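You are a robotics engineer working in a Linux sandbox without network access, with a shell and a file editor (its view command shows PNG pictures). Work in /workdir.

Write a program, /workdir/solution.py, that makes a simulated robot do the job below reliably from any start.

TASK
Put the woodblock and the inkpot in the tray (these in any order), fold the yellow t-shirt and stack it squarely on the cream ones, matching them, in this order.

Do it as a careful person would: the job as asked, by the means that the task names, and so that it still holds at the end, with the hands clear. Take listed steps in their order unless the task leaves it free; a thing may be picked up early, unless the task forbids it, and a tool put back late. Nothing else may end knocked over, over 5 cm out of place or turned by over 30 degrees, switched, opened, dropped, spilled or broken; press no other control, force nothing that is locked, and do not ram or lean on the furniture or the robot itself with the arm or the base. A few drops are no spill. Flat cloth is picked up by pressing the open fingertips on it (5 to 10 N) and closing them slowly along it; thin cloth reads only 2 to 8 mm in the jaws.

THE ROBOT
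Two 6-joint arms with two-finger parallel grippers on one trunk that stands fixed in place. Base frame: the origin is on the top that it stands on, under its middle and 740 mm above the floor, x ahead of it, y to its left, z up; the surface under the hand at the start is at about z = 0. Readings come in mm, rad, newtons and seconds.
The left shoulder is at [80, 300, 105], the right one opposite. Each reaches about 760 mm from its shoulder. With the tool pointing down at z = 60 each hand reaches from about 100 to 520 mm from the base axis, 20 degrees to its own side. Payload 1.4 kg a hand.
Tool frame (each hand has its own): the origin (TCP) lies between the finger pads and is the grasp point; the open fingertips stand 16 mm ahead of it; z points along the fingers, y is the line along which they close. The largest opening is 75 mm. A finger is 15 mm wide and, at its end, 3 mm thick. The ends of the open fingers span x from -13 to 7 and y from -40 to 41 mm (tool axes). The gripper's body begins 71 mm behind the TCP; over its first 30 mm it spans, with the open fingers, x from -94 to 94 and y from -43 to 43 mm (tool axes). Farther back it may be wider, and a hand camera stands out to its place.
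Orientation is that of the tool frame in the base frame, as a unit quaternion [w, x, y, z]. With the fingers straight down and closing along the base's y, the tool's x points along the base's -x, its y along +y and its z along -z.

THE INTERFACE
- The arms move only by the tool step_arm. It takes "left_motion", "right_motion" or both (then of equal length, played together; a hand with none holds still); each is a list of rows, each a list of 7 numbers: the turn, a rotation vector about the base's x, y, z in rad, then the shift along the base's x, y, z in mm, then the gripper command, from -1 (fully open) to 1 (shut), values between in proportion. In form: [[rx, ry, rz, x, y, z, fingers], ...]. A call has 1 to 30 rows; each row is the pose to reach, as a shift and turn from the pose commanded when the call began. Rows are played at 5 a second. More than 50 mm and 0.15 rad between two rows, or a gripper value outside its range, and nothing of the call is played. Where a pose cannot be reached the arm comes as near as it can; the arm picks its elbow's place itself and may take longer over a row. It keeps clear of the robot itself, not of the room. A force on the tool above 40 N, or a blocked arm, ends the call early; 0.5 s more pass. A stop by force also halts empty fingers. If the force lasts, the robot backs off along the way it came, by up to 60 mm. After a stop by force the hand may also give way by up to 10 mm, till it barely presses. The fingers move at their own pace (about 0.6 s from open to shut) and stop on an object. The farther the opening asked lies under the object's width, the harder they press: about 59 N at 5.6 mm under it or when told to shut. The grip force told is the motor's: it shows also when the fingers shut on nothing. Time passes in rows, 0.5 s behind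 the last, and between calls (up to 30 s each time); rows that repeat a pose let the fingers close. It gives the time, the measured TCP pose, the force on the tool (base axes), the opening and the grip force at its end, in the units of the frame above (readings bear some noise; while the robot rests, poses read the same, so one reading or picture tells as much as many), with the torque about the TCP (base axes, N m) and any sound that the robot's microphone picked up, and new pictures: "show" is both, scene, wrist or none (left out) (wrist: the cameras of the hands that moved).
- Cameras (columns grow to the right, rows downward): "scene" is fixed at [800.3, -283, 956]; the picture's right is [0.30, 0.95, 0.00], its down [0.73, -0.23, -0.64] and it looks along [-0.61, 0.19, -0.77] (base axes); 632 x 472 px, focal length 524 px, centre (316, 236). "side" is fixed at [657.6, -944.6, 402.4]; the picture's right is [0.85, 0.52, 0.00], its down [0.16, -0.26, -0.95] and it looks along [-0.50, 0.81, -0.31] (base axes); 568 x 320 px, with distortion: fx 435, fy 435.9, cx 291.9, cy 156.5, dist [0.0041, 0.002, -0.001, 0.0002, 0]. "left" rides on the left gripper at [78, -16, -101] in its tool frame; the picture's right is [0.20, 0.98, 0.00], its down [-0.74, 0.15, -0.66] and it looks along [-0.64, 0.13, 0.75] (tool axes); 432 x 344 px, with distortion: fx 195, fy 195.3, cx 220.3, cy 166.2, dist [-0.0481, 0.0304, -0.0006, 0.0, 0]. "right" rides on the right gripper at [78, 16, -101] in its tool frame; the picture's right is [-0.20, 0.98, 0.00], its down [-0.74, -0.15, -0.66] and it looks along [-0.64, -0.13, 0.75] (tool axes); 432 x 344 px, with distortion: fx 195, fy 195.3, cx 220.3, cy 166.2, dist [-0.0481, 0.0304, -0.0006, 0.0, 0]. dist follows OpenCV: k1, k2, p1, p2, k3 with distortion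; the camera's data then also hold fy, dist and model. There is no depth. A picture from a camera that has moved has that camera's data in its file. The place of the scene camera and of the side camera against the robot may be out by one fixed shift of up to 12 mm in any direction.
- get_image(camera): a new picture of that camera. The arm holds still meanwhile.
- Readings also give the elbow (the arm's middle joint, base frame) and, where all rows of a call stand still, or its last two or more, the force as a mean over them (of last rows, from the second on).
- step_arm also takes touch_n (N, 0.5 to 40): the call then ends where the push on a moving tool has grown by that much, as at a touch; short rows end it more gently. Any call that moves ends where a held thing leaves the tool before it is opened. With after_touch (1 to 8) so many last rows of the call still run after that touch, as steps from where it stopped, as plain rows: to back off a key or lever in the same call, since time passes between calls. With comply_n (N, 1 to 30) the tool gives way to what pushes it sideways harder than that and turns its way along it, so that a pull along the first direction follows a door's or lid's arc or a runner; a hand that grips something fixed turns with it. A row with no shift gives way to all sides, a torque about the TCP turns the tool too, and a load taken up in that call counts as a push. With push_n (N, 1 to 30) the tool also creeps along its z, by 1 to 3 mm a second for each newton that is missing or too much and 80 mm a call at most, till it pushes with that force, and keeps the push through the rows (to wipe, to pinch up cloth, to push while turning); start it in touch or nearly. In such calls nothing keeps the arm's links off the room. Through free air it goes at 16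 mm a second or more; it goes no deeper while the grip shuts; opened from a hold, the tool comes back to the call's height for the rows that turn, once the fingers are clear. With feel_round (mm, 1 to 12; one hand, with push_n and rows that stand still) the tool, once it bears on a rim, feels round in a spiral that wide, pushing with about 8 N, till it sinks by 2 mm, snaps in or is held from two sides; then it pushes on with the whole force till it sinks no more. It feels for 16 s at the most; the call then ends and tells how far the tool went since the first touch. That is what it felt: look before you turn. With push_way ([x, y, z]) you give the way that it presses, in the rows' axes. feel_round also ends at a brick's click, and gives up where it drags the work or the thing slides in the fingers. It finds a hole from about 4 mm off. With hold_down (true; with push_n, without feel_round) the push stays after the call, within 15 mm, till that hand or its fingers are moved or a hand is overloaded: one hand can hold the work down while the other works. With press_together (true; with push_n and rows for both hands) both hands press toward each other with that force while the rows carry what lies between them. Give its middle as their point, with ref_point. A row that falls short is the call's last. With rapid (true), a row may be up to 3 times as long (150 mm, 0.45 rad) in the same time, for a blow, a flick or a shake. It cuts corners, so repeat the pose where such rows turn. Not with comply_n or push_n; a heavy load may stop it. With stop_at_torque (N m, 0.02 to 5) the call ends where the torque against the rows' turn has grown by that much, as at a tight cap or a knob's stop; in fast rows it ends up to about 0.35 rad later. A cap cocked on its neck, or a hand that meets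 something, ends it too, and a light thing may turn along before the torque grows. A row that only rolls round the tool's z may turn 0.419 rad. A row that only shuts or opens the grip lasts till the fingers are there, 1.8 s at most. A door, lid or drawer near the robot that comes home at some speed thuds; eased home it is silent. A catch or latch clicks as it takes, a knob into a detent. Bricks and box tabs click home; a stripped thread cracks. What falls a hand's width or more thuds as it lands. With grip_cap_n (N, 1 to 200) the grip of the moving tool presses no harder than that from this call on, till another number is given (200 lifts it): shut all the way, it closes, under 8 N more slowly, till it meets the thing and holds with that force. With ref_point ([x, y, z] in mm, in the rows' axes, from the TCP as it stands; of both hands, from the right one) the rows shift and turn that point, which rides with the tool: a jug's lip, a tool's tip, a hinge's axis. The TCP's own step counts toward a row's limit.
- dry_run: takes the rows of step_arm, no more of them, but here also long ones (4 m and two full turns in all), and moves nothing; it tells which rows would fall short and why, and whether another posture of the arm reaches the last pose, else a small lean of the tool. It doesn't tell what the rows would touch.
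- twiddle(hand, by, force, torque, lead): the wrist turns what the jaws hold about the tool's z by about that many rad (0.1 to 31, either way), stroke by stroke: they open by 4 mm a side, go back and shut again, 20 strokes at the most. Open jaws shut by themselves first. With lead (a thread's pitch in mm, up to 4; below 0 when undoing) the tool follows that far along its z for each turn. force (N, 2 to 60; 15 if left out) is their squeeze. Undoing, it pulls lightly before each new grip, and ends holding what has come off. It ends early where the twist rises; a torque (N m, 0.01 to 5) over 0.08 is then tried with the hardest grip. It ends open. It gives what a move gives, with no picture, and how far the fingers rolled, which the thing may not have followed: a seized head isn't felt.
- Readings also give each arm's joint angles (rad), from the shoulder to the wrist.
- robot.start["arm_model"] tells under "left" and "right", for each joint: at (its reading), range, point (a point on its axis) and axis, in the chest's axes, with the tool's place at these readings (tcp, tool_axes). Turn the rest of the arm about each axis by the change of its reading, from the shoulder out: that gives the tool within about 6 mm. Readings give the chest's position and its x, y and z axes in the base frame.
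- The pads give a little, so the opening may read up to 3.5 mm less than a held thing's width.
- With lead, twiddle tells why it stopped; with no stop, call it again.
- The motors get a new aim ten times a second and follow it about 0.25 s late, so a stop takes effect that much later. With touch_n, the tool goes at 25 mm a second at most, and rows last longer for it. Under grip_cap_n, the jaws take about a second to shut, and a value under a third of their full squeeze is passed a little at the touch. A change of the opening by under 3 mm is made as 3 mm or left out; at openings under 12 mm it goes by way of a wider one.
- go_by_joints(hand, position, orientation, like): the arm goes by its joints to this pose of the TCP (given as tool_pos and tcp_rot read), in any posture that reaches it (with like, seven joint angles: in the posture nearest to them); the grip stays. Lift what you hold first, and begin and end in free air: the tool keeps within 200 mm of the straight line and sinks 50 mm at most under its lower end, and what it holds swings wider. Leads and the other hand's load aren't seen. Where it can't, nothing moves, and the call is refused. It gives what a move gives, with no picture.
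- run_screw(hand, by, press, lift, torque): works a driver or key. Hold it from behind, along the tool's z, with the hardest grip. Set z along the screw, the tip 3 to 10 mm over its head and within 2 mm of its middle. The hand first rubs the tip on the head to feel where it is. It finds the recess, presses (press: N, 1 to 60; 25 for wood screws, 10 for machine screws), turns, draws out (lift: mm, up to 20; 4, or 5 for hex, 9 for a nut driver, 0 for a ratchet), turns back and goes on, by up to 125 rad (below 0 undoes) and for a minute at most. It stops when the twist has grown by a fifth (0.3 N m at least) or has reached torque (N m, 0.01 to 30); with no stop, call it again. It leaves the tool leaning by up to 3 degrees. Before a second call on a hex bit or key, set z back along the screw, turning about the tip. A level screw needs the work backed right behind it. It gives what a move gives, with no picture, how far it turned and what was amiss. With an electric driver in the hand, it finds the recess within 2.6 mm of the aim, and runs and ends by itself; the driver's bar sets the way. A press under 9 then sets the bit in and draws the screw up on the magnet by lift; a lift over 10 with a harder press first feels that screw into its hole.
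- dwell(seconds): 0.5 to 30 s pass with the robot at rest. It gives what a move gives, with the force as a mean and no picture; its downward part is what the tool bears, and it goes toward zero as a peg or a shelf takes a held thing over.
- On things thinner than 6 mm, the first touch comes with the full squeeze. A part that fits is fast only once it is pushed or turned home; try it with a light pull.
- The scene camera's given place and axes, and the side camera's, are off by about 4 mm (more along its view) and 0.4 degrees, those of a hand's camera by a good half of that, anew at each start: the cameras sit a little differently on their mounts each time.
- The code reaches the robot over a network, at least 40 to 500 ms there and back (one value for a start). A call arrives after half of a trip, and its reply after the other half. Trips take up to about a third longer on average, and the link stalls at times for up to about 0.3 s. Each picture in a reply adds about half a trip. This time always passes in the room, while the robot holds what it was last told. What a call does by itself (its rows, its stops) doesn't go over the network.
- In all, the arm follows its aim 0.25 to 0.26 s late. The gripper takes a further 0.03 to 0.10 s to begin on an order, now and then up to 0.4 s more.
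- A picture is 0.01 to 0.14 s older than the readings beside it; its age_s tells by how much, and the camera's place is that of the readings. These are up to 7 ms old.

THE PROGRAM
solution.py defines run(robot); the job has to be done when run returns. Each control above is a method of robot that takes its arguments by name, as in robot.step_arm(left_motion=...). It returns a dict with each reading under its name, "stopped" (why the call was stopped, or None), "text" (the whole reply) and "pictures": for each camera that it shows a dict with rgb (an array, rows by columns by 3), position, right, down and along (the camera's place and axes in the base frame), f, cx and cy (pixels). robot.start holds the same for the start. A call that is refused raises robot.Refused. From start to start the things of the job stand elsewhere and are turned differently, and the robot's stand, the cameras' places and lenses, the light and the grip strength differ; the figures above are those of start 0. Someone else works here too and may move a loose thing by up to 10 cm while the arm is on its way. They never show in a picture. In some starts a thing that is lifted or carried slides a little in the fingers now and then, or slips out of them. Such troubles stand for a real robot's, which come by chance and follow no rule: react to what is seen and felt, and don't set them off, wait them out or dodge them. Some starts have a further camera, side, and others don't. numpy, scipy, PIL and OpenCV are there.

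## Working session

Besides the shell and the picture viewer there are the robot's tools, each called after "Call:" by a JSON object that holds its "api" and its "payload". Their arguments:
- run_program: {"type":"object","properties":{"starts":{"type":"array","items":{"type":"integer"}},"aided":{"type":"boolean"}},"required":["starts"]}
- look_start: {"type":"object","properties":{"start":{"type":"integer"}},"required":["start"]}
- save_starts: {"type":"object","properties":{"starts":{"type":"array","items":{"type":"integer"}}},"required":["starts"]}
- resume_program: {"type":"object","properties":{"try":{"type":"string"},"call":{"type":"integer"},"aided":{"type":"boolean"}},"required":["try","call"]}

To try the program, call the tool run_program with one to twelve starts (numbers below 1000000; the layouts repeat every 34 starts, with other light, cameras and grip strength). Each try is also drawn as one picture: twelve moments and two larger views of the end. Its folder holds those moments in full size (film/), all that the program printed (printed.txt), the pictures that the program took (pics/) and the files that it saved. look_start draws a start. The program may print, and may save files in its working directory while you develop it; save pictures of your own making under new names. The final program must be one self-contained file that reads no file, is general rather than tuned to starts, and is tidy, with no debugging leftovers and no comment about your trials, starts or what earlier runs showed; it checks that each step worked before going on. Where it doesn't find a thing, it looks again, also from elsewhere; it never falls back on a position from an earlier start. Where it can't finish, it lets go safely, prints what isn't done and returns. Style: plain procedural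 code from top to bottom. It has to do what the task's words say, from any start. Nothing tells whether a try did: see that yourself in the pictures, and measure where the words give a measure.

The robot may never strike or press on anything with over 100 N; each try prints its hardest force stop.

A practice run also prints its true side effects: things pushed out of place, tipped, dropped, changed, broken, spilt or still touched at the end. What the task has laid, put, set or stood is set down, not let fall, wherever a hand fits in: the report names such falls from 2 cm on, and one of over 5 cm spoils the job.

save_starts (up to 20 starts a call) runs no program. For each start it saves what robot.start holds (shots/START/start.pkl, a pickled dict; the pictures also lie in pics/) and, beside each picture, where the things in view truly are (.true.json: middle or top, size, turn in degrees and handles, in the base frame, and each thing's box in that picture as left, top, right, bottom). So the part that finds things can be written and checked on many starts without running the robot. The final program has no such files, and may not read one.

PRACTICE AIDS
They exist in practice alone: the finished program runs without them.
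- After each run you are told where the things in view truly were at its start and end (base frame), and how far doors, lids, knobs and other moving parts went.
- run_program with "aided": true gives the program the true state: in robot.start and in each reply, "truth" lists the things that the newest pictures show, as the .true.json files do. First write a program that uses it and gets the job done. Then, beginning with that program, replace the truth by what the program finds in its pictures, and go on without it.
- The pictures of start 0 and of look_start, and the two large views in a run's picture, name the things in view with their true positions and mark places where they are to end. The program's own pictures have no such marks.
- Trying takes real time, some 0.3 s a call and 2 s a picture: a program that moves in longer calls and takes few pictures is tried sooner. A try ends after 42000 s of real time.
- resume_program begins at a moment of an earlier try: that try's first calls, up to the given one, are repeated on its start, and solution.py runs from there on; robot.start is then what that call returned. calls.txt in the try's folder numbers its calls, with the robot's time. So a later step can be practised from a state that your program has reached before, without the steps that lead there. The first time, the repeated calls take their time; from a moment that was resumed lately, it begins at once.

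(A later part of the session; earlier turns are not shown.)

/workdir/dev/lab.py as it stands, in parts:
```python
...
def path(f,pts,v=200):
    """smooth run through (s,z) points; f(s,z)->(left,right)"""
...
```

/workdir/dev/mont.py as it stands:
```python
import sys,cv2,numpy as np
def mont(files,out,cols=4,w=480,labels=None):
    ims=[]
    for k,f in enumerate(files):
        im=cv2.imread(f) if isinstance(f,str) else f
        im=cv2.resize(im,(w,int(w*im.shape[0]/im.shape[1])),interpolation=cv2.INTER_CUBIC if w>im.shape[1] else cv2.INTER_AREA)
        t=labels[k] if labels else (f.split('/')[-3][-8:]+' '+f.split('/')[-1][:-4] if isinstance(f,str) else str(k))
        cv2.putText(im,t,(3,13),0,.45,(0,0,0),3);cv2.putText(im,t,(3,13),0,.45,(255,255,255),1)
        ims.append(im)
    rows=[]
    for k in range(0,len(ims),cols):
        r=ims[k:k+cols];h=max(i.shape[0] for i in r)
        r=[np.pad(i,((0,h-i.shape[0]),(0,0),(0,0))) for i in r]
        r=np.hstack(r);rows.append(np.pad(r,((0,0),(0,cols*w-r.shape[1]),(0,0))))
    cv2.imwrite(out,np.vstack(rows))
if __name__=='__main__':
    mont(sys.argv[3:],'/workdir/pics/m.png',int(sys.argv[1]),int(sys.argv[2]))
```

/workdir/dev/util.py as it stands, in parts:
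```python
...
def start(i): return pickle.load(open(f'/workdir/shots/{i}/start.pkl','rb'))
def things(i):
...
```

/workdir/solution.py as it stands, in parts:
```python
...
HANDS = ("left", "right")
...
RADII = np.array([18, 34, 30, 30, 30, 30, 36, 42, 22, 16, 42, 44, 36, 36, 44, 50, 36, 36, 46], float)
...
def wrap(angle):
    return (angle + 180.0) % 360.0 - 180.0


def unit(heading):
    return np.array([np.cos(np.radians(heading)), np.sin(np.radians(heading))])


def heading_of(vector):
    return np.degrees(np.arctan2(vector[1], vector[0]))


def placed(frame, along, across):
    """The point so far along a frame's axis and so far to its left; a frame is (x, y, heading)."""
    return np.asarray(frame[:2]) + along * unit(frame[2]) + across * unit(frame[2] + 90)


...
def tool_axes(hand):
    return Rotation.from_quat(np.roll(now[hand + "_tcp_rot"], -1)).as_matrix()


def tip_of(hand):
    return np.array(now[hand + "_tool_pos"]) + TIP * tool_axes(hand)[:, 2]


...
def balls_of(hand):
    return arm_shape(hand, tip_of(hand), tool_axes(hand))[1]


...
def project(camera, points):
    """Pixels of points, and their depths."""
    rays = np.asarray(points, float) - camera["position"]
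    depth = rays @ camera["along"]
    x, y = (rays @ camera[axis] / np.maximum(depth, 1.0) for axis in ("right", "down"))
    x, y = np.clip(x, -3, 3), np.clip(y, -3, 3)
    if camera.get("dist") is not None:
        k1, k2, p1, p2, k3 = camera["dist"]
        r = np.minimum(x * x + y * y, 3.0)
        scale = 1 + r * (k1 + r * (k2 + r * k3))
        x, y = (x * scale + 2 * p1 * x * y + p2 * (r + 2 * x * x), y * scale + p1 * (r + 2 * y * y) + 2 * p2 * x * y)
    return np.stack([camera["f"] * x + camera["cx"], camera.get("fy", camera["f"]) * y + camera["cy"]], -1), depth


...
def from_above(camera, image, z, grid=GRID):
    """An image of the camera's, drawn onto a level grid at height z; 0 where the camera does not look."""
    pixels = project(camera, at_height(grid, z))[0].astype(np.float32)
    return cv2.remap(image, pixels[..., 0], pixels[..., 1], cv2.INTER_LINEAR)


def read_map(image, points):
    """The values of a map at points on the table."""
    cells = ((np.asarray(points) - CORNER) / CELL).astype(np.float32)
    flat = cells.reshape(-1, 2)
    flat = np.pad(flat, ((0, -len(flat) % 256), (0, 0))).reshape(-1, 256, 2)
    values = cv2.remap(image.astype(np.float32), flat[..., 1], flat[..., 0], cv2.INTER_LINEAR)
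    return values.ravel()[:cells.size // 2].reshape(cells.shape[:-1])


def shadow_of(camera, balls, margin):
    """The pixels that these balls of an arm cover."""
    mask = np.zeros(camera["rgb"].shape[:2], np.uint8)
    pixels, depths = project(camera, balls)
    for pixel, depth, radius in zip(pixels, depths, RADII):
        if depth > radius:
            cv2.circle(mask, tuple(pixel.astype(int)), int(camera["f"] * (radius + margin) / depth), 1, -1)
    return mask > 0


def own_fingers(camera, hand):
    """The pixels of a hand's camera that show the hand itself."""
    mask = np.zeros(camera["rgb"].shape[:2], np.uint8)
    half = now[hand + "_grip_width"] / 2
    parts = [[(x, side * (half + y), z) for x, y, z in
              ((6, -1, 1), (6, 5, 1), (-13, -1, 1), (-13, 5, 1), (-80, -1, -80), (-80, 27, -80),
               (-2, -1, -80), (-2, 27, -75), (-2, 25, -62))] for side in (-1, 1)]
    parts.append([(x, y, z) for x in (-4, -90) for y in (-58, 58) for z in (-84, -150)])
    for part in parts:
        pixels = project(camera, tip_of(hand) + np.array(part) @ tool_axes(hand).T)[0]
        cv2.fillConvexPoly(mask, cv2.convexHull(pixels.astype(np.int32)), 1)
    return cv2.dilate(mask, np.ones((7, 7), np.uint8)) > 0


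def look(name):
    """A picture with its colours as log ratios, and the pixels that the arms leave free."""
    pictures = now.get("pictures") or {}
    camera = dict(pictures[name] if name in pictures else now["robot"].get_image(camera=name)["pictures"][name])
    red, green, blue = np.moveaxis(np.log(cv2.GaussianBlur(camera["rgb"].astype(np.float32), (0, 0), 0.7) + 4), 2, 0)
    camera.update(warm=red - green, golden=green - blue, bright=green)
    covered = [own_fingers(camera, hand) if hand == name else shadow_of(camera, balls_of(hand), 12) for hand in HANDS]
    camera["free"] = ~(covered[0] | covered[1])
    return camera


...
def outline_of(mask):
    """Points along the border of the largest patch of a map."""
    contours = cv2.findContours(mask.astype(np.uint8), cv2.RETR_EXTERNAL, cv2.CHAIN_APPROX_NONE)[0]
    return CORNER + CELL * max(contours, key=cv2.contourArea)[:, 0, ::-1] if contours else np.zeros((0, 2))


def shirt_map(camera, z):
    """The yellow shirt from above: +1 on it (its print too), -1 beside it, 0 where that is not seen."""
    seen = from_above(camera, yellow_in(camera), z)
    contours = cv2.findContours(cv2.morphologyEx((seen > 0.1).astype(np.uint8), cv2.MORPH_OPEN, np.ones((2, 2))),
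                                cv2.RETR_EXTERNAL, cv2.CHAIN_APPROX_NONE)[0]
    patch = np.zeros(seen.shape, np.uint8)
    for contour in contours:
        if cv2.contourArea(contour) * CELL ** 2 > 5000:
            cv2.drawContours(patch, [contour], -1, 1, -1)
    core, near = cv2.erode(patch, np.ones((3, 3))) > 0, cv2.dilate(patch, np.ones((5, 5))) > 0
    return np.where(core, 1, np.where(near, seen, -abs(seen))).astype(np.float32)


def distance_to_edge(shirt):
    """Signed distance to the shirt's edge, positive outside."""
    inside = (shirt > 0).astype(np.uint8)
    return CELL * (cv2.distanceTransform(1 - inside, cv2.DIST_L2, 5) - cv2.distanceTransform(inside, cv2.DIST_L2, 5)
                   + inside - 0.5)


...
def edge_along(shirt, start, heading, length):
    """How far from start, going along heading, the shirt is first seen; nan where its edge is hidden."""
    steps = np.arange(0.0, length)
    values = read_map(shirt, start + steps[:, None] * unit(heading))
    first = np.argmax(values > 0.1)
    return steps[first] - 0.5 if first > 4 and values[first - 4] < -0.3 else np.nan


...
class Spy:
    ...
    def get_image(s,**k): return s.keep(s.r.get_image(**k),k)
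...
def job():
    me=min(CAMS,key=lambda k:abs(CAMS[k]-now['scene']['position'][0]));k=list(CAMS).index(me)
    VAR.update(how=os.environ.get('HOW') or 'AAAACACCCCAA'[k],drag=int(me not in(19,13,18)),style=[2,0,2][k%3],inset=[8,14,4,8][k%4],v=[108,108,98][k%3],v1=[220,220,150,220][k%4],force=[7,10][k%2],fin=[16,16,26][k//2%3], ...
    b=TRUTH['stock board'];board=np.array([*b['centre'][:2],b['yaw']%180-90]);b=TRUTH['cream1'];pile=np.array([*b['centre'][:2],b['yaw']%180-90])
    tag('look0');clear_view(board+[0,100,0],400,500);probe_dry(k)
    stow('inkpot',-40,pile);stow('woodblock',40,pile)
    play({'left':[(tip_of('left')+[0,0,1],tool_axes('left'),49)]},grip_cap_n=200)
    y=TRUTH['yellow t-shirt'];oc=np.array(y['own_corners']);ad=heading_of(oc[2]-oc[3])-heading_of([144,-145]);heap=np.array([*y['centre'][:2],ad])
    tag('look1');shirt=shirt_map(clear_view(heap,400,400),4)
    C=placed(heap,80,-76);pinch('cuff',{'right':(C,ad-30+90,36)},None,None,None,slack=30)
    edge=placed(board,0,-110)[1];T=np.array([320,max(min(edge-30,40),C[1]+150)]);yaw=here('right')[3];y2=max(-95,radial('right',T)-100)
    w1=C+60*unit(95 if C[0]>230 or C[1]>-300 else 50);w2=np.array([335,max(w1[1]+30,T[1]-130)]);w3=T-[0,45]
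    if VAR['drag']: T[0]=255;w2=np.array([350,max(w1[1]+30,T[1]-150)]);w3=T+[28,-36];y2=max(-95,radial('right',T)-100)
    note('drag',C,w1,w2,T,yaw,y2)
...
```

```bash
cd /workdir; cp src/b_eyes.py dev/b_eyes006.py; cat > src/b_eyes.py <<'E'


# ---------------------------------------------------------------- seeing

CELL = 2.0
CORNER = np.array([0.0, -840.0])
GRID = np.stack(np.meshgrid(np.arange(0, 680, CELL), np.arange(-840, 760, CELL), indexing="ij"), -1)
SQUARE = np.array([[-0.5, -0.5], [0.5, -0.5], [0.5, 0.5], [-0.5, 0.5]])
PILE_TOP, PILE_LENGTH, PILE_WIDTH, TRAY_FLOOR = 48.0, 229.0, 189.0, 10.0
# Each rigid thing's outline in its own frame, and the heights of its foot and its top.
SHAPES = {"tray": (SQUARE * [85, 180], 6.0, 28.0),
          "pile": (np.array([[-114, -52], [-93, -94], [114, -94], [114, 94], [-93, 94], [-114, 52]], float), 6.0, PILE_TOP),
          "inkpot": (21 * unit(np.arange(0, 360, 20)).T, 0.0, 40.0),
          "woodblock": (SQUARE * [48, 36], 0.0, 20.0)}
# The shirt's upper edge: how far it lies below the neck's points, at these distances from its middle.
EDGE_ACROSS, EDGE_BELOW = [0, 25, 40, 54, 67, 100, 140], [13, 12, 8, 0, 10, 29, 45]


def project(camera, points):
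    """Pixels of points, and their depths."""
    rays = np.asarray(points, float) - camera["position"]
    depth = rays @ camera["along"]
    x, y = (rays @ camera[axis] / np.maximum(depth, 1.0) for axis in ("right", "down"))
    x, y = np.clip(x, -3, 3), np.clip(y, -3, 3)
    if camera.get("dist") is not None:
        k1, k2, p1, p2, k3 = camera["dist"]
        r = np.minimum(x * x + y * y, 3.0)
        scale = 1 + r * (k1 + r * (k2 + r * k3))
        x, y = (x * scale + 2 * p1 * x * y + p2 * (r + 2 * x * x), y * scale + p1 * (r + 2 * y * y) + 2 * p2 * x * y)
    pixels = np.stack([camera["f"] * x + camera["cx"], camera.get("fy", camera["f"]) * y + camera["cy"]], -1)
    return pixels, depth


def at_height(points, z):
    points = np.asarray(points, float)
    return np.concatenate([points, np.broadcast_to(z, points.shape[:-1])[..., None]], -1)


def from_above(camera, image, z, grid=GRID):
    """An image of the camera's, drawn onto a level grid at height z; 0 where the camera does not look."""
    pixels, depth = project(camera, at_height(grid, z))
    pixels = np.where(depth[..., None] > 1, pixels, -9).astype(np.float32)
    return cv2.remap(image.astype(np.float32), pixels[..., 0], pixels[..., 1], cv2.INTER_LINEAR)


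def read_map(image, points):
    """The values of a map at points on the table."""
    cells = ((np.asarray(points) - CORNER) / CELL).astype(np.float32)
    flat = cells.reshape(-1, 2)
    flat = np.pad(flat, ((0, -len(flat) % 256), (0, 0))).reshape(-1, 256, 2)
    values = cv2.remap(image.astype(np.float32), flat[..., 1], flat[..., 0], cv2.INTER_LINEAR)
    return values.ravel()[:cells.size // 2].reshape(cells.shape[:-1])


def shadow_of(camera, balls, margin):
    """The pixels that these balls of an arm cover."""
    mask = np.zeros(camera["rgb"].shape[:2], np.uint8)
    pixels, depths = project(camera, balls)
    for pixel, depth, radius in zip(pixels, depths, RADII):
        if depth > radius:
            cv2.circle(mask, tuple(pixel.astype(int)), int(camera["f"] * (radius + margin) / depth), 1, -1)
    return mask > 0


def own_fingers(camera, hand):
    """The pixels of a hand's camera that show the hand itself."""
    mask = np.zeros(camera["rgb"].shape[:2], np.uint8)
    half = now[hand + "_grip_width"] / 2
    parts = [[(x, side * (half + y), z) for x, y, z in
              ((6, -1, 1), (6, 5, 1), (-13, -1, 1), (-13, 5, 1), (-80, -1, -80), (-80, 27, -80),
               (-2, -1, -80), (-2, 27, -75), (-2, 25, -62))] for side in (-1, 1)]
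    parts.append([(x, y, z) for x in (-4, -90) for y in (-58, 58) for z in (-84, -150)])
    for part in parts:
        pixels = project(camera, tip_of(hand) + np.array(part) @ tool_axes(hand).T)[0]
        cv2.fillConvexPoly(mask, cv2.convexHull(pixels.astype(np.int32)), 1)
    return cv2.dilate(mask, np.ones((7, 7), np.uint8)) > 0


def hues(camera):
    """A picture's colours as logarithms: red over green, green over blue, and green."""
    red, green, blue = np.moveaxis(np.log(cv2.GaussianBlur(camera["rgb"].astype(np.float32), (0, 0), 0.7) + 4), 2, 0)
    return np.stack([red - green, green - blue, green], -1)


def table_hues(camera):
    """The colour of the bare table in this camera, against which all other colours are judged."""
    samples = from_above(camera, hues(camera), 0.0, GRID[50:235:3, 210:720:3]).reshape(-1, 3)
    return np.median(samples[(abs(samples[:, :2] - [-0.03, 0.12]).max(1) < 0.2) & (samples[:, 2] > 4.3)], 0)


def look(name):
    """The newest picture of a camera, with its colours and the pixels that the arms leave free."""
    pictures = now.get("pictures") or {}
    camera = dict(pictures[name] if name in pictures else now["robot"].get_image(camera=name)["pictures"][name])
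    camera["position"] = camera["position"] + now["scene shift"] * (name == "scene")
    camera["warm"], camera["golden"], camera["bright"] = np.moveaxis(hues(camera) - now["table"][name], 2, 0)
    covered = [own_fingers(camera, hand) if hand == name else shadow_of(camera, balls_of(hand), 12) for hand in HANDS]
    camera["free"] = ~(covered[0] | covered[1])
    return camera


def likeness(camera, name):
    """+1 where a picture has this thing's colour, -1 where it has another, 0 where an arm is in the way."""
    warm, golden, bright = camera["warm"], camera["golden"], camera["bright"]
    margins = {"tray": (-golden - 0.24, -warm - 0.05),
               "pile": ((bright - 0.25) / 2, 0.11 - golden),
               "inkpot": (golden / 2 - warm - 0.24, golden + 0.03, -warm - 0.1),
               "woodblock": ((warm + golden - 0.2) / 2, warm, golden - warm + 0.09, 0.48 - golden),
               "shirt": (golden - 0.37, golden - 1.3 * warm - 0.14)}[name]
    score = np.clip(np.min(margins, 0) / 0.06, -1, 1)
    return np.where(camera["free"], score, np.maximum(score, 0) * (name != "pile"))


def fit_shape(camera, score, name, guess, lift):
    """The frame near guess in which a thing's silhouette best covers its colour, and the goodness of that fit."""
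    outline, foot, top = SHAPES[name]
    size = np.linalg.norm(outline, axis=1).max()
    cell = size / 70
    steps = np.arange(-130, 131) * cell
    seen = from_above(camera, score, top + lift, guess[:2] + np.stack(np.meshgrid(steps, steps, indexing="ij"), -1))
    eye = np.asarray(camera["position"])
    shrink = (eye[2] - top - lift) / (eye[2] - foot - lift)

    def masks(frame):
        corners = np.array([placed(frame, *corner) for corner in outline])
        for points in (corners, np.vstack([corners, eye[:2] + shrink * (corners - eye[:2])])):
            cells = np.round(16 * ((points - guess[:2])[:, ::-1] / cell + 130)).astype(np.int32)
            yield cv2.fillConvexPoly(np.zeros(seen.shape, np.uint8), cv2.convexHull(cells), 1, shift=4)

    on_top, on_sides = np.minimum(seen, 0) * 0.7, np.maximum(seen, 0.3 * seen)

    def cover(frame):
        return sum(cv2.mean(values, mask)[0] * cv2.countNonZero(mask)
                   for values, mask in zip((on_top, on_sides), masks(frame)))

    frames = [np.add(guess, [0, 0, turn]) for turn in (range(0, 180, 30) if name == "woodblock" else [0])]
    moves = np.vstack([np.zeros(3), np.eye(3), -np.eye(3)]) * [1, 1, 70 / size * (name != "inkpot")]
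    for step in np.repeat([8, 4, 2, 1], 4) * cell:
        frames = [max(frame + step * moves, key=cover) for frame in frames]
        frames = sorted(frames, key=cover)[-1 if step < 5 * cell else 0:]
    face, whole = masks(frames[-1])
    ring = cv2.dilate(whole, np.ones((41, 41))) - cv2.dilate(whole, np.ones((11, 11)))
    return frames[-1], cv2.mean(np.maximum(seen, 0), face)[0] - 2 * cv2.mean(np.maximum(seen, 0), ring)[0]


def find(name, camera, near=(330, 200), within=560, lift=0.0):
    """The frame of a rigid thing that this picture shows near a place, or None."""
    outline, _, top = SHAPES[name]
    score = likeness(camera, name)
    seen = np.maximum(from_above(camera, score, top + lift), 0)
    width = np.ptp(outline, axis=0).mean() / CELL
    response = cv2.blur(seen, (int(width),) * 2) - cv2.blur(seen, (int(2.5 * width),) * 2)
    response[np.linalg.norm(GRID - near[:2], axis=-1) > within] = 0
    fits = [(None, 0.42)]
    for _ in range(3):
        peak = np.unravel_index(response.argmax(), response.shape)
        if response[peak] > 0.2:
            fits.append(fit_shape(camera, score, name, np.append(GRID[peak], 0), lift))
        response[np.linalg.norm(GRID - GRID[peak], axis=-1) < 1.2 * width * CELL] = 0
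    now.setdefault("fits", []).append((name, [round(fit[1], 2) for fit in fits[1:]]))
    return max(fits, key=lambda fit: fit[1])[0]


def outline_of(mask):
    """Points along the border of the largest patch of a map."""
    contours = cv2.findContours(mask.astype(np.uint8), cv2.RETR_EXTERNAL, cv2.CHAIN_APPROX_NONE)[0]
    return CORNER + CELL * max(contours, key=cv2.contourArea)[:, 0, ::-1] if contours else np.zeros((0, 2))


def shirt_map(camera, z):
    """The yellow shirt from above: +1 on it (its print too), -1 beside it, 0 where that is not seen."""
    seen = from_above(camera, likeness(camera, "shirt"), z)
    patch = np.zeros(seen.shape, np.uint8)
    outline = outline_of(cv2.morphologyEx((seen > 0.1).astype(np.uint8), cv2.MORPH_OPEN, np.ones((3, 3))))
    if len(outline) > 50:
        cv2.fillPoly(patch, [((outline - CORNER) / CELL)[:, ::-1].astype(np.int32)], 1)
    core, near = cv2.erode(patch, np.ones((3, 3))) > 0, cv2.dilate(patch, np.ones((5, 5))) > 0
    return np.where(core, 1, np.where(near, seen, -abs(seen))).astype(np.float32)


def distance_to_edge(shirt):
    """Signed distance to the shirt's edge, positive outside."""
    inside = (shirt > 0).astype(np.uint8)
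    return CELL * (cv2.distanceTransform(1 - inside, cv2.DIST_L2, 5) - cv2.distanceTransform(inside, cv2.DIST_L2, 5)
                   + inside - 0.5)


def find_collar(shirt):
    """The misfit and the frame of the best match to the shirt's upper edge: between the neck's points, down the body."""
    outline = outline_of(shirt > 0)
    if len(outline) < 100:
        return np.inf, None
    across = np.arange(-114.0, 115.0, 6.0)
    line = np.stack([np.interp(abs(across), EDGE_ACROSS, EDGE_BELOW), across], -1)
    weights = np.interp(abs(across), [70, 114], [1, 0.25])
    distance = distance_to_edge(shirt)

    def misfit(frames):
        along = unit(frames[:, 2]).T[:, None]
        points = frames[:, None, :2] + line[:, :1] * along + line[:, 1:] * along[..., ::-1] * [-1, 1]
        beyond, within = read_map(shirt, points - 9 * along), read_map(shirt, points + 12 * along)
        errors = np.where(abs(beyond) < 0.05, 3, np.minimum(abs(read_map(distance, points)), 9))
        return (errors + 4 * (beyond > 0.5) + 4 * (within < -0.5)) @ weights / weights.sum() + 9 * (along[:, 0, 0] < 0.5)

    chords = np.roll(outline, -20, 0) - np.roll(outline, 20, 0)
    frames = np.array([(*(point - 13 * unit(heading)), heading) for point, chord in zip(outline[::2], chords[::2])
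                       for heading in heading_of(chord) + np.array([-98, -90, -82, 82, 90, 98])])
    nudges = np.stack(np.meshgrid(*[np.arange(-3, 4)] * 3), -1).reshape(-1, 3)
    frames = (frames[np.argsort(misfit(frames))[:5], None] + nudges * 1.3).reshape(-1, 3)
    costs = misfit(frames)
    best = frames[costs.argmin()]
    return costs.min(), np.array([best[0], best[1], wrap(best[2])])


def edge_along(shirt, start, heading, length):
    """How far from start, going along heading, the shirt is first seen; nan where its edge is hidden."""
    steps = np.arange(0.0, length)
    values = read_map(shirt, start + steps[:, None] * unit(heading))
    first = np.argmax(values > 0.1)
    return steps[first] - 0.5 if first > 4 and values[first - 4] < -0.3 else np.nan


def end_of(shirt, heading, radius, near=None):
    """The middle of the cloth within radius of the shirt's farthest point along heading, or None."""
    points = GRID[shirt > 0]
    if near is not None:
        points = points[np.linalg.norm(points - near[:2], axis=1) < 70]
    if len(points) < 100:
        return None
    tip = points[np.argsort(points @ unit(heading))[-6:]].mean(0)
    return points[np.linalg.norm(points - tip, axis=1) < radius].mean(0)
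E
cat > dev/ctx.py <<'E'
"""the program's functions, with the readings of a logged call"""
import sys;sys.path.insert(0,'/workdir/dev');import util,numpy as np,cv2,glob
from mont import mont
def prog(f='/workdir/solution.py'):
    g={};exec(compile(open(f).read(),f,'exec'),g);return g
def parts(*ns):
    g={};exec(compile(''.join(open(f).read() for n in ns for f in glob.glob('/workdir/src/%s_*.py'%n)),'parts','exec'),g);return g
def begin(g,s):
    now=g['now'];now.clear();now.update(s);now['opening']={'left':75.,'right':75.};now['scene']=s['pictures']['scene']
    if 'table_hues' in g: now['table']={c:g['table_hues'](s['pictures'][c]) for c in('scene','left','right')};now['scene shift']=np.zeros(3)
def pic(run,i,L,n,cam):
    fs=sorted(glob.glob(f'/workdir/runs/{run:03d}_start{i}/pics/*_{cam}.png'));k=sum(cam in e['r']['cams'] for e in L[:n])
    return dict(L[n]['r']['cams'][cam],rgb=cv2.imread(fs[k])[...,::-1].copy())
def at(g,run,i,tag,k=-1):
    """sets now[] to the state after that call; returns the log entry"""
    L=util.log(run,i);idx=tag if isinstance(tag,int) else [n for n,e in enumerate(L) if e['tag']==tag and (e['r']['cams'] or 'left_tool_pos' in e['r'])][k];now=g['now']
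    begin(g,dict(L[0]['r'],pictures={c:pic(run,i,L,0,c) for c in L[0]['r']['cams']}))
    for e in L[:idx+1]: now.update({a:b for a,b in e['r'].items() if a!='cams'})
    now['pictures']={c:pic(run,i,L,idx,c) for c in L[idx]['r']['cams']};now['opening']=L[idx].get('opening');now.update(L[idx].get('state',{}));return L[idx]
def pose(x,k=90): return np.array([*x['centre'][:2],x['yaw']%180-k])
E
cat > /tmp/v1.py <<'E'
import sys;sys.path.insert(0,'/workdir/dev')
from ctx import *
import time
np.set_printoptions(precision=0,suppress=True,linewidth=200)
g=parts('a','b');now=g['now']
def test(i,lab):
    T=util.things(i);cam=g['look']('scene');out=[];t=time.time();e0=None
    for n,k in(('tray','tray'),('pile','cream1'),('inkpot','inkpot'),('woodblock','woodblock')):
        f=g['find'](n,cam);q=now['fits'][-1][1]
        if f is None: out.append('%s NONE %s'%(n[:3],q));continue
        e=f-pose(T[k],0 if n=='woodblock' else 90);e[2]=g['wrap'](2*e[2])/2*(n!='inkpot')
        if e0 is None: e0=e*[1,1,0]
        else: e-=e0
        out.append('%s %s %s'%(n[:3],e,q))
    y=T['yellow t-shirt'];oc=np.array(y['own_corners']);ad=g['heading_of'](oc[2]-oc[3])-g['heading_of']([144,-145]);heap=np.array([*y['centre'][:2],ad])
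    c=g['end_of'](g['shirt_map'](cam,3),108,32)
    print(lab,i,*out,'cuff',None if c is None else g['in_frame'](heap,c-(0 if e0 is None else e0[:2])),round(time.time()-t,1))
for i in range(34): begin(g,util.start(i));test(i,'s')
for i in (19,15,13,1,3,18,26,25,6,17,24,9): at(g,6,i,'look0');test(i,'6')
E
python3 /tmp/v1.py | sed 's/np.float64//g; s/[()]//g; s/\. / /g; s/\.\]/]/g; s/  */ /g'
```

```text
s 0 tra [ 6 -11 0] [0.95] pil [ 9 -3 -1] [0.76] ink [ -1 -10 -0] [0.46] woo [-3 2 0] [0.95, 0.52, 0.34] cuff [ 77 -82] 0.4
s 1 tra [-2 8 0] [0.95] pil [5 3 4] [0.77] ink [ 0 -3 -0] [0.86] woo [-2 -4 1] [0.9, 0.45, 0.42] cuff [ 74 -76] 0.4
s 2 tra [ 7 -17 0] [0.96] pil [ 6 -7 -3] [0.78] ink [-2 -1 -0] [0.94, 0.31] woo [-5 2 2] [0.91, 0.28, 0.24] cuff [ 79 -80] 0.5
s 3 tra [ -9 -14 0] [0.95] pil [ 0 -6 2] [0.73] ink [ 1 0 -0] [0.94] woo [-2 4 1] [0.92, 0.5, 0.34] cuff [ 83 -91] 0.4
s 4 tra [ 16 -20 -1] [0.85] pil [-7 -8 0] [0.71] ink [-1 -1 0] [0.94, 0.36] woo [-4 3 0] [0.91, 0.34, 0.39] cuff [ 84 -92] 0.5
s 5 tra [-6 3 0] [0.98] pil [11 -6 0] [0.76] ink [-0 -0 0] [0.77] woo [-0 2 -1] [0.94, 0.52, 0.34] cuff [103 -10] 0.4
s 6 tra [ 7 -0 -1] [0.95] pil [ 7 -1 0] [0.78] ink [-1 -2 0] [0.95] woo [-3 -1 1] [0.94, 0.45, 0.29] cuff [86 13] 0.4
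s 7 tra [ 18 -14 0] [0.96] pil [ 8 -4 -3] [0.74] ink [-2 -1 0] [0.94, 0.46] woo [-7 1 1] [0.91, 0.34, 0.28] cuff [ 85 -92] 0.5
s 8 tra [ 4 -8 0] [0.95] pil [-1 1 1] [0.76] ink [-2 -4 0] [0.6] woo [-4 -5 1] [0.86, 0.48, 0.4] cuff [ 72 -72] 0.4
s 9 tra [ -5 -14 -1] [0.93] pil [15 -8 -9] [0.5, 0.16] ink [-1 -1 0] [0.93] woo [-1 1 7] [0.94, 0.47, 0.35] cuff [ 75 -94] 0.5
s 10 tra [ 1 3 -1] [0.95] pil [ 5 -3 -3] [0.8] ink [ 1 -5 0] [0.57] woo [ 1 -7 1] [0.94, 0.49, 0.38] cuff [ 71 -72] 0.4
s 11 tra [ 9 -27 -2] [0.93] pil NONE [] ink [-1 11 0] [0.91] woo [-1 11 -3] [0.98, 0.62, 0.3] cuff [ 66 -77] 0.4
s 12 tra [ 1 -9 -1] [0.95] pil [ 8 -4 -1] [0.77] ink [-4 2 0] [0.95, 0.47] woo [-8 4 2] [0.93, 0.57, 0.34] cuff [ 78 -88] 0.5
s 13 tra [-12 -14 1] [0.85, 0.24] pil NONE [] ink [-7 -5 0] [0.94, 0.39] woo [-7 -5 4] [0.64, 0.93, 0.45] cuff [ 82 -89] 0.5
s 14 tra [ 23 -11 0] [0.95] pil [ 9 -5 -2] [0.77] ink [-2 -1 0] [0.95] woo [-3 0 1] [0.93, 0.28, 0.18] cuff [ 84 -87] 0.4
s 15 tra [-6 0 0] [0.83] pil [-0 -6 0] [0.77] ink [ 0 2 -0] [0.94] woo [-0 6 -1] [0.94, 0.48, 0.38] cuff [ 72 -85] 0.4
s 16 tra [-4 -7 0] [0.93] pil [10 -2 0] [0.78] ink [-3 3 -0] [0.94] woo [-5 6 1] [0.94, 0.5, 0.43] cuff [ 71 -82] 0.4
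s 17 tra [ 4 -11 -1] [0.95] pil [ 9 -3 -1] [0.76] ink [-3 -0 0] [0.94] woo [-5 1 1] [0.89, 0.32, 0.53] cuff [ 79 -84] 0.4
s 18 tra [-9 0 -1] [0.93, 0.18] pil [-0 -7 -1] [0.72] ink [2 5 0] [0.93] woo [2 7 0] [0.91, 0.4, 0.35] cuff [ 67 -88] 0.5
s 19 tra [ 5 -7 -1] [0.96] pil [ 2 -4 2] [0.76] ink [ 1 -1 0] [0.94] woo [-1 2 0] [0.88, 0.31, 0.22] cuff [ 80 -90] 0.4
s 20 tra [-7 -2 -2] [0.89] pil NONE [0.3] ink [0 0 0] [0.92] woo [ 2 3 -1] [0.93, 0.43, 0.36] cuff [ 72 -90] 0.4
s 21 tra [-1 6 1] [0.9, 0.25] pil NONE [] ink [ 4 5 -0] [0.92] woo [5 7 7] [0.94, 0.32, 0.28] cuff [ 72 -82] 0.4
s 22 tra [ -8 -11 -1] [0.64] pil NONE [0.35] ink [2 3 0] [0.92] woo [0 6 4] [0.95, 0.62, 0.5] cuff [ 78 -90] 0.4
s 23 tra [0 1 2] [0.91] pil [-10 -11 -1] [0.73] ink [ 0 -1 -0] [0.93] woo [-0 2 0] [0.91, 0.36, 0.2] cuff [ 73 -88] 0.4
s 24 tra [ -4 -10 0] [0.97] pil [2 3 7] [0.75] ink [-2 0 0] [0.81] woo [-1 4 -1] [0.95, 0.4, 0.08] cuff [ 83 -84] 0.5
s 25 tra [ 13 -11 0] [0.97] pil [ 3 -4 0] [0.76] ink [-3 2 -0] [0.94] woo [-6 4 0] [0.9, 0.25, 0.29] cuff [ 82 -88] 0.4
s 26 tra [ -7 -24 -2] [0.92] pil NONE [] ink [-1 -5 0] [0.91] woo [-2 0 -6] [0.61, 0.9, 0.44] cuff [ 73 -98] 0.4
s 27 tra [ 1 -3 0] [0.93] pil [ 8 -3 -3] [0.8, 0.17] ink [ 0 0 -0] [0.93] woo [-1 1 2] [0.92, 0.46, 0.27] cuff [ 80 -79] 0.5
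s 28 tra [18 -4 0] [0.95] pil [ 4 -2 -4] [0.76] ink [-4 1 -0] [0.93] woo [-7 2 1] [0.95, 0.51, 0.36] cuff [ 80 -89] 0.4
s 29 tra [12 3 1] [0.94] pil [12 1 -1] [0.75] ink [-3 -1 0] [0.95] woo [-5 0 -1] [0.93, 0.47, 0.38] cuff [ 71 -89] 0.4
s 30 tra [ 7 -9 1] [0.88] pil NONE [0.26] ink [-0 3 0] [0.93] woo [1 6 0] [0.93, 0.21, 0.29] cuff [ 74 -84] 0.4
s 31 tra [ -6 -12 1] [0.97, 0.27] pil NONE [0.27] ink [-1 2 -0] [0.94] woo [-0 6 1] [0.91, 0.44, 0.35] cuff [ 69 -95] 0.4
s 32 tra [ 15 -12 1] [0.96] pil [ 3 -6 -1] [0.75] ink [-2 0 0] [0.95] woo [-6 3 1] [0.92, 0.29, 0.35] cuff [ 78 -91] 0.4
s 33 tra [ 10 -13 0] [0.85] pil [-0 -7 -2] [0.77] ink [-2 -1 -0] [0.94, 0.36] woo [-5 2 0] [0.92, 0.21, 0.27] cuff [ 94 -78] 0.5
6 19 tra [ 5 -7 0] [0.96] pil [ 4 -4 2] [0.76] ink [ 1 -1 0] [0.93] woo [-1 2 0] [0.88, 0.52, 0.31] cuff [ 79 -88] 0.4
6 15 tra [-5 0 1] [0.97, 0.22] pil [ 1 -3 0] [0.81] ink [-1 2 -0] [0.94] woo [-1 5 -1] [0.93, 0.44, 0.38] cuff [ 73 -85] 0.4
6 13 tra [-20 -3 1] [0.75] pil [ -4 -19 -3] [0.78] ink [ 1 -17 0] [0.93, 0.61] woo [ 1 -15 4] [0.58, 0.91, 0.41] cuff [ 70 -83] 0.5
6 1 tra [-2 7 0] [0.95] pil [5 4 4] [0.77] ink [ 0 -2 -0] [0.87] woo [-2 -3 1] [0.9, 0.45, 0.43] cuff [ 74 -77] 0.4
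6 3 tra [ -8 -13 1] [0.96] pil [ 9 -5 -5] [0.76, -0.01] ink [-1 0 -0] [0.94] woo [-3 2 -1] [0.91, 0.29, 0.37] cuff [ 84 -90] 0.4
6 18 tra [-10 -1 0] [0.59] pil [-3 -1 -3] [0.79] ink [3 6 0] [0.93] woo [4 7 0] [0.76, 0.41, 0.35] cuff [12 43] 0.4
6 26 tra [ -1 -25 0] [0.89] pil [-21 -5 5] [0.62, 0.13] ink [-8 -7 -0] [0.9] woo [-7 2 -4] [0.61, 0.9, 0.46] cuff [ 3 -99] 0.5
6 25 tra [13 -9 1] [0.97] pil [ 3 -5 0] [0.76, 0.14] ink [-3 1 -0] [0.94] woo [-6 3 1] [0.89, 0.29, 0.16] cuff [ 81 -87] 0.4
6 6 tra [ 6 -2 -1] [0.94] pil [8 1 0] [0.78] ink [-0 -0 0] [0.95] woo [-2 0 1] [0.81, 0.45, 0.3] cuff [ 62 -72] 0.4
6 17 tra [ 4 -9 -1] [0.95] pil [ 9 -4 -1] [0.76] ink [-3 -2 0] [0.94] woo [-4 -2 -1] [0.36, 0.52, 0.67] cuff [ 78 -83] 0.4
6 24 tra [ -5 -10 0] [0.97] pil [4 0 5] [0.77] ink [1 3 0] [0.95] woo [-184 -136 -5] [0.52, 0.41, 0.09] cuff [ 82 -84] 0.4
6 9 tra [ -5 -14 -1] [0.93] pil [ -9 -10 2] [0.77] ink [-1 -1 0] [0.93] woo [-4 -3 7] [0.8, 0.43, 0.47] cuff [ 76 -91] 0.4
```

```bash
cd /workdir; cat > /tmp/v2.py <<'E'
import sys;sys.path.insert(0,'/workdir/dev')
from ctx import *
g=parts('a','b');now=g['now'];ims=[];labs=[]
def show(i,n,k,z,r):
    T=util.things(i);cam=g['look']('scene');tr=g['find']('tray',cam);P=pose(T[k]);P[:2]+=(tr-pose(T['tray']))[:2]
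    a,b=np.meshgrid(*[np.linspace(-r,r,300)]*2,indexing='ij');G=P[:2]+a[...,None]*g['unit'](P[2])+b[...,None]*g['unit'](P[2]+90)
    im=g['from_above'](cam,cam['rgb'][...,::-1],z,G).astype(np.uint8);s=g['from_above'](cam,g['likeness'](cam,n),z,G);s=np.dstack([s*127+128]*3).astype(np.uint8)
    if n=='pile':
        for q in(im,s): cv2.polylines(q,[(g['SHAPES'][n][0][:,::-1]*150/r+150).astype(np.int32)],True,(0,0,255),1)
    ims.extend([im,s]);labs.extend([str(i),''])
for i in (0,5,29,1): begin(g,util.start(i));show(i,'pile','cream1',48,150)
for i in (26,9): at(g,6,i,'look0');show(i,'pile','cream1',48,150)
for i in (0,10,8): begin(g,util.start(i));show(i,'inkpot','inkpot',40,70)
for i in (17,24,18): at(g,6,i,'look0');show(i,'woodblock','woodblock',20,70)
mont(ims,'/workdir/pics/m.png',6,280,labs)
E
python3 /tmp/v2.py
```

```text
(no output)
```

View /workdir/pics/m.png

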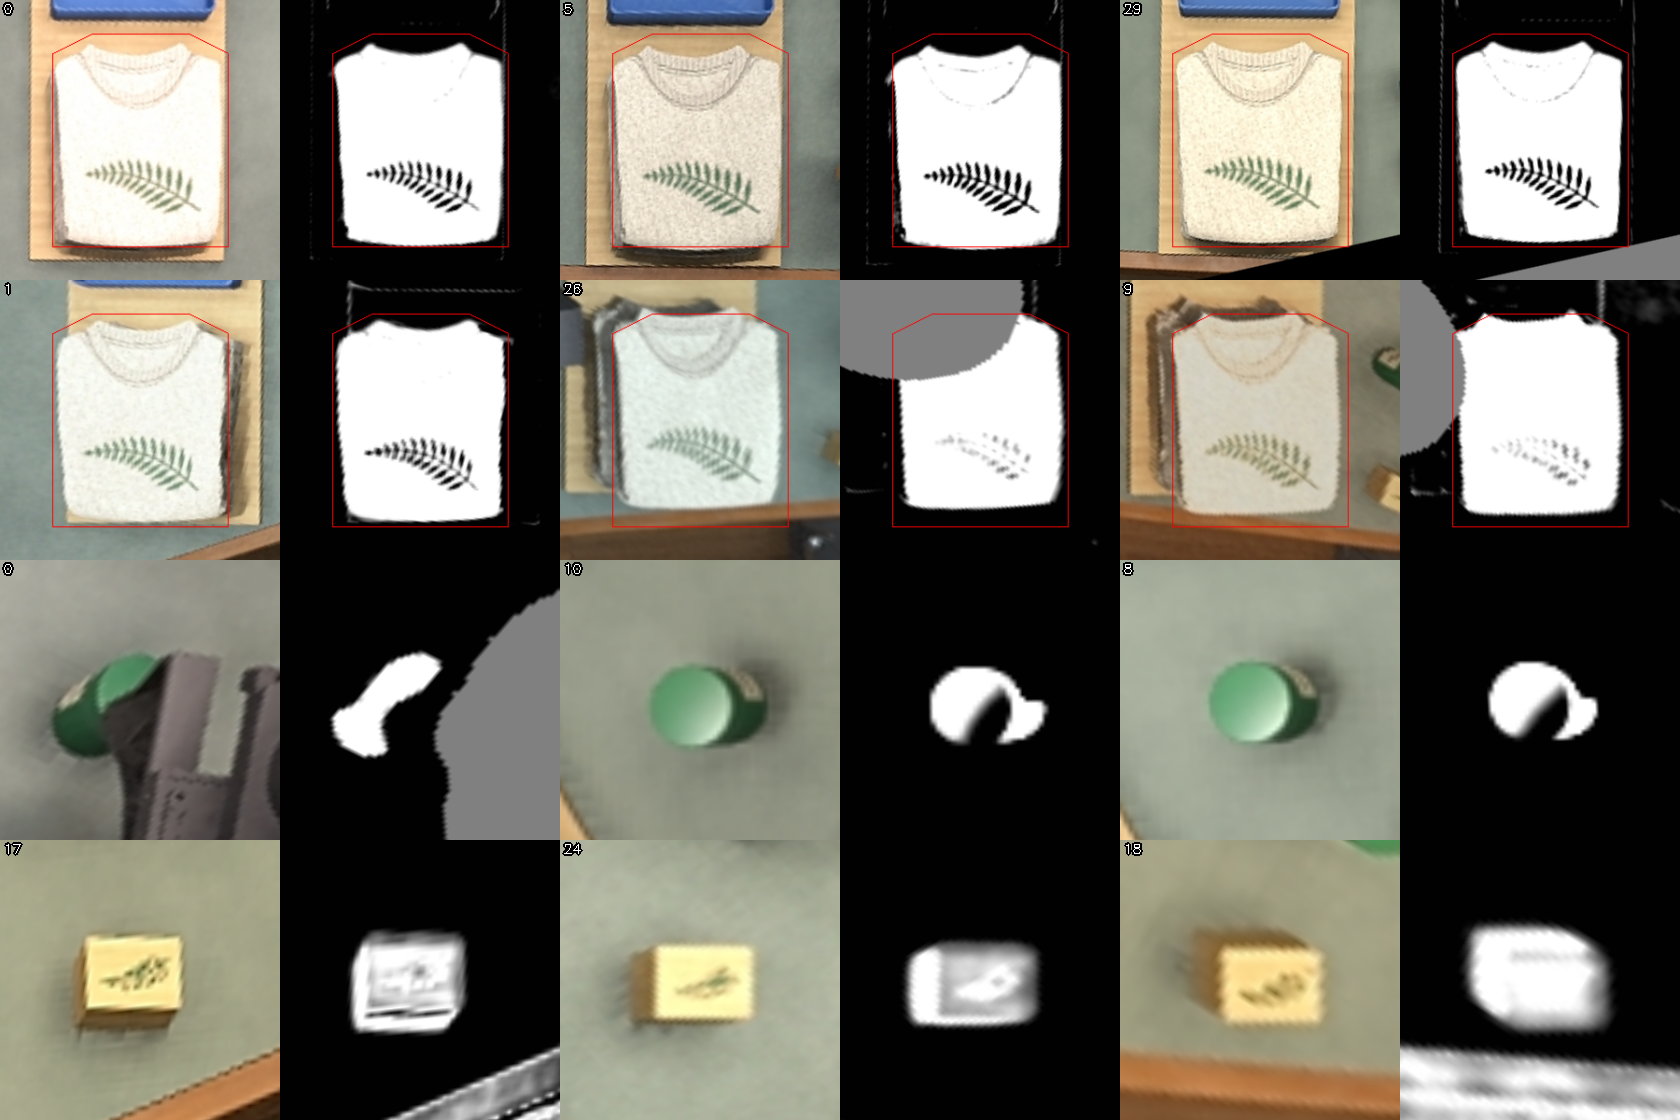

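```bash
cd /workdir; python3 - <<'E'
s=open('src/b_eyes.py').read()
s=s.replace('''"pile": (np.array([[-114, -52], [-93, -94], [114, -94], [114, 94], [-93, 94], [-114, 52]], float), 6.0, PILE_TOP),''','''"pile": (np.array([[-98, -55], [-86, -89], [103, -80], [108, 0], [103, 80], [-86, 89], [-98, 55]], float),
                   PILE_TOP, PILE_TOP),''')
s=s.replace('''((warm + golden - 0.2) / 2, warm, golden - warm + 0.09, 0.48 - golden)''','''((warm + golden - 0.18) / 2, warm + 0.08, golden - warm + 0.09)''')
s=s.replace('''    for step in np.repeat([8, 4, 2, 1], 4) * cell:''','''    for step in np.repeat([8, 4, 2, 1], 5) * cell:''')
s=s.replace("fits = [(None, 0.42)]","fits = [(None, 0.55)]")
s=s.replace('''"inkpot": (golden / 2 - warm - 0.24, golden + 0.03, -warm - 0.1),''','''"inkpot": (golden / 2 - warm - 0.12, golden + 0.06, -warm - 0.06),''')
open('src/b_eyes.py','w').write(s)
E
python3 /tmp/v1.py | sed 's/np.float64//g; s/[()]//g; s/\. / /g; s/\.\]/]/g; s/  */ /g; s/tra .* pil/pil/; s/cuff.*//' | awk 'NR%2==1 || NR>34'
cat > /tmp/v3.py <<'E'
import sys;sys.path.insert(0,'/workdir/dev')
from ctx import *
np.set_printoptions(precision=0,suppress=True,linewidth=200)
g=parts('a','b');now=g['now']
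for i in (19,15,13,1,3,18,26,25,6,17,24,9):
    out=[];T=util.things(i)
    for n in('inkpot','woodblock'):
      for tag in('_hover','_down'):
        e=at(g,6,i,n+tag,-1);t=[x for x in e['r']['truth'] if x['name']==n][0];f=g['find'](n,g['look']('left'),g['tip_of']('left'),130);R=g['tool_axes']('left')
        out.append('%s %s'%(None if f is None else np.array([*((f[:2]-t['centre'][:2])@R[:2,:2]),g['wrap'](2*(f[2]-t['yaw']))/2*(n!='inkpot')]),max(now['fits'][-1][1]+[0])))
    for tag in('inkpot_carry','inkpot_set','woodblock_carry','woodblock_set'):
        e=at(g,6,i,tag,-1);f=g['find']('tray',g['look']('left'),g['tip_of']('left'),130);R=g['tool_axes']('left')
        out.append('T%s %s'%(None if f is None else np.array([*((f-pose(T['tray']))[:2]@R[:2,:2]),f[2]-pose(T['tray'])[2]]),max(now['fits'][-1][1]+[0])))
    t=[x for x in e['r']['truth'] if x['name']=='woodblock'][0];out.append((g['tip_of']('left')-t['centre'])@R)
    f=g['find']('woodblock',g['look']('left'),g['tip_of']('left'),60,10);g_=g['find']('inkpot',g['look']('left'),g['tip_of']('left'),130,10);out.append((f is not None,g_ is not None))
    print(i,*out)
E
python3 /tmp/v3.py | sed 's/np.float64//g; s/[()]//g; s/\. / /g; s/\.\]/]/g; s/  */ /g'
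```

```text
s 0 pil [5 1 1] [0.92] ink NONE [0.51] woo [-3 2 0] [0.96, 0.51, 0.33] 
s 2 pil [ 9 -2 1] [0.94] ink [-4 1 -0] [0.94, 0.41] woo [-5 2 2] [0.93, 0.27, 0.17] 
s 4 pil [ 2 -1 1] [0.87] ink [-2 2 0] [0.95, 0.52] woo [-4 3 0] [0.93, 0.18, 0.39] 
s 6 pil [ 2 -1 0] [0.93] ink [-2 -1 0] [0.96] woo [-3 -1 1] [0.96, 0.45, 0.26] 
s 8 pil [-0 -0 0] [0.91] ink [-3 -6 0] [0.84] woo [-4 -6 1] [0.91, 0.46, 0.44] 
s 10 pil [ 4 -1 0] [0.95] ink [ 1 -7 0] [0.83] woo [ 1 -7 1] [0.96, 0.47, 0.37] 
s 12 pil [7 2 1] [0.93] ink [-6 3 0] [0.95, 0.67] woo [-7 4 1] [0.94, 0.54, 0.33] 
s 14 pil [ 6 -1 -1] [0.93] ink [-4 1 0] [0.96] woo [-3 0 -1] [0.94, 0.29, 0.0] 
s 16 pil [8 2 2] [0.94] ink [-4 4 -0] [0.95] woo [-5 6 1] [0.95, 0.5, 0.42] 
s 18 pil [-4 1 1] [0.86] ink [4 9 0] [0.92] woo [2 7 1] [0.93, 0.39, 0.27] 
s 20 pil NONE [0.36] ink [2 4 0] [0.94] woo [ 2 4 -1] [0.94, 0.41, 0.36] 
s 22 pil NONE [0.41] ink [2 7 0] [0.94] woo [0 6 5] [0.96, 0.61, 0.51] 
s 24 pil [4 2 0] [0.9, 0.13] ink [-3 2 0] [0.84] woo [-1 4 -3] [0.96, 0.41, 0.49] 
s 26 pil NONE [] ink [ 0 -2 0] [0.93] woo [-2 1 -7] [0.57, 0.91, 0.43] 
s 28 pil [3 0 0] [0.92] ink [-6 3 -0] [0.94] woo [-8 2 1] [0.95, 0.52, 0.36] 
s 30 pil NONE [0.32] ink [1 7 0] [0.94] woo [1 6 0] [0.95, 0.27, 0.22] 
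s 32 pil [2 1 1] [0.92] ink [-4 2 0] [0.94, 0.65] woo [-6 3 1] [0.94, 0.29, 0.27] 
6 19 pil [ 5 -1 0] [0.92] ink [0 3 0] [0.94, 0.45] woo [-1 2 0] [0.9, 0.52, 0.28] 
6 15 pil [ 2 -1 1] [0.96] ink [-2 5 -0] [0.94] woo [-1 6 -1] [0.94, 0.46, 0.37] 
6 13 pil [ -1 -16 1] [0.94] ink [ 2 -13 0] [0.93, 0.81] woo [ 1 -15 4] [0.93, 0.55, 0.4] 
6 1 pil [1 2 1] [0.92] ink [-1 -4 -0] [0.96] woo [-2 -3 1] [0.94, 0.42, 0.44] 
6 3 pil [ 6 -1 1] [0.93, 0.03] ink [-3 3 -0] [0.95, 0.38] woo [-4 3 -1] [0.91, 0.32, 0.31] 
6 18 pil [-1 0 1] [0.94] ink [4 9 0] [0.93] woo [4 8 0] [0.82, 0.38, 0.35] 
6 26 pil [-13 1 2] [0.76, 0.18] ink [-6 -3 -0] [0.93] woo [-7 2 -6] [0.59, 0.91, 0.44] 
6 25 pil [4 0 1] [0.93, 0.29] ink [-5 3 -0] [0.96, 0.54] woo [-7 3 0] [0.91, 0.29, 0.22] 
6 6 pil [2 1 0] [0.93] ink [-2 0 0] [0.96] woo [-2 0 0] [0.87, 0.45, 0.27] 
6 17 pil [3 1 1] [0.93] ink [-4 -0 0] [0.95] woo [-5 -1 -1] [0.75, 0.33, 0.52] 
6 24 pil [5 2 0] [0.92] ink [-1 5 0] [0.95] woo [1 3 0] [0.53, 0.4, 0.64] 
6 9 pil [-8 -3 2] [0.94] ink [1 2 0] [0.94] woo [-2 -0 2] [0.81, 0.43, 0.53] 
19 [-3 -2 -0] 0.99 [-2 0 -0] 0.99 [-3 -1 2] 0.96 [-4 0 2] 0.95 T[ 4 -1 5] 0.73 T[ 3 -2 4] 0.71 TNone 0.28 TNone 0.55 [-4 -1 -6] True, True
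15 [2 1 0] 0.97 [ 3 -1 0] 0.96 [1 2 0] 0.97 [ 4 -0 0] 0.95 T[0 4 0] 0.72 T[-2 3 -1] 0.67 TNone 0.5 TNone 0.48 [-3 3 1] True, True
13 [ 4 -4 -0] 0.98 [ 3 -3 -0] 0.98 [ 7 -0 -2] 0.98 [ 5 -2 -2] 0.98 T[ 5 5 -3] 0.78 T[ 3 4 -3] 0.72 TNone 0.54 TNone 0.5 [-2 3 3] True, True
1 [-1 2 0] 0.98 [-0 2 0] 0.98 [-4 -0 -2] 0.98 [-5 1 -3] 0.96 T[ 2 -3 1] 0.76 T[ 1 -3 1] 0.69 T[11 0 -4] 0.66 TNone 0.45 [3 1 1] True, True
3 [-6 -5 0] 0.97 [-4 -6 0] 0.98 [-5 -6 1] 0.98 [-3 -5 1] 0.97 T[ -2 -15 1] 0.77 T[ -3 -16 3] 0.69 TNone 0.38 TNone 0.29 [ 2 -9 -0] True, True
18 [ 2 3 -0] 0.98 [ 3 2 -0] 0.98 [ 1 4 -4] 0.98 [ 0 4 -4] 0.98 T[-2 -2 -2] 0.74 T[-1 -5 -1] 0.66 TNone 0.54 TNone 0.5 [-0 -2 3] True, True
26 [ 1 -0 0] 0.97 [ 2 -0 0] 0.98 [-2 -2 4] 0.97 [ 1 -3 4] 0.96 T[ 9 -4 5] 0.78 T[ 8 -4 4] 0.71 T[ 0 -3 5] 0.59 T[ 1 -4 4] 0.55 [ 5 -2 -2] True, True
25 [ 4 -0 0] 0.96 [5 1 0] 0.96 [ 5 -3 0] 0.97 [6 0 1] 0.95 T[-2 8 1] 0.73 T[-1 7 -1] 0.68 TNone 0.48 TNone 0.48 [-4 6 -3] True, True
6 [ 4 0 -0] 0.98 [ 3 -0 -0] 0.98 [ 6 -4 2] 0.98 [ 5 -2 1] 0.98 T[-0 11 -1] 0.76 TNone 0.46 TNone 0.53 TNone 0.52 [-5 9 -2] True, True
17 [-1 3 0] 0.98 [-2 2 0] 0.98 [-1 4 -1] 0.97 [-1 3 0] 0.97 T[-4 9 -2] 0.77 T[-7 7 0] 0.68 TNone 0.54 TNone 0.53 [-4 4 -3] True, True
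24 [-0 -1 -0] 0.98 [ 0 -2 -0] 0.99 [-1 -1 -1] 0.98 [-3 -1 -2] 0.96 T[-2 -4 0] 0.77 T[-1 -6 0] 0.72 TNone 0.55 TNone 0.5 [-2 -3 4] True, True
9 [-1 -5 -0] 0.98 [ 0 -4 -0] 0.98 [ 1 -3 0] 0.95 [-2 -2 -1] 0.92 T[ 8 -9 0] 0.79 T[ 8 -11 0] 0.75 TNone 0.38 TNone 0.53 [ 8 -7 2] True, True
```

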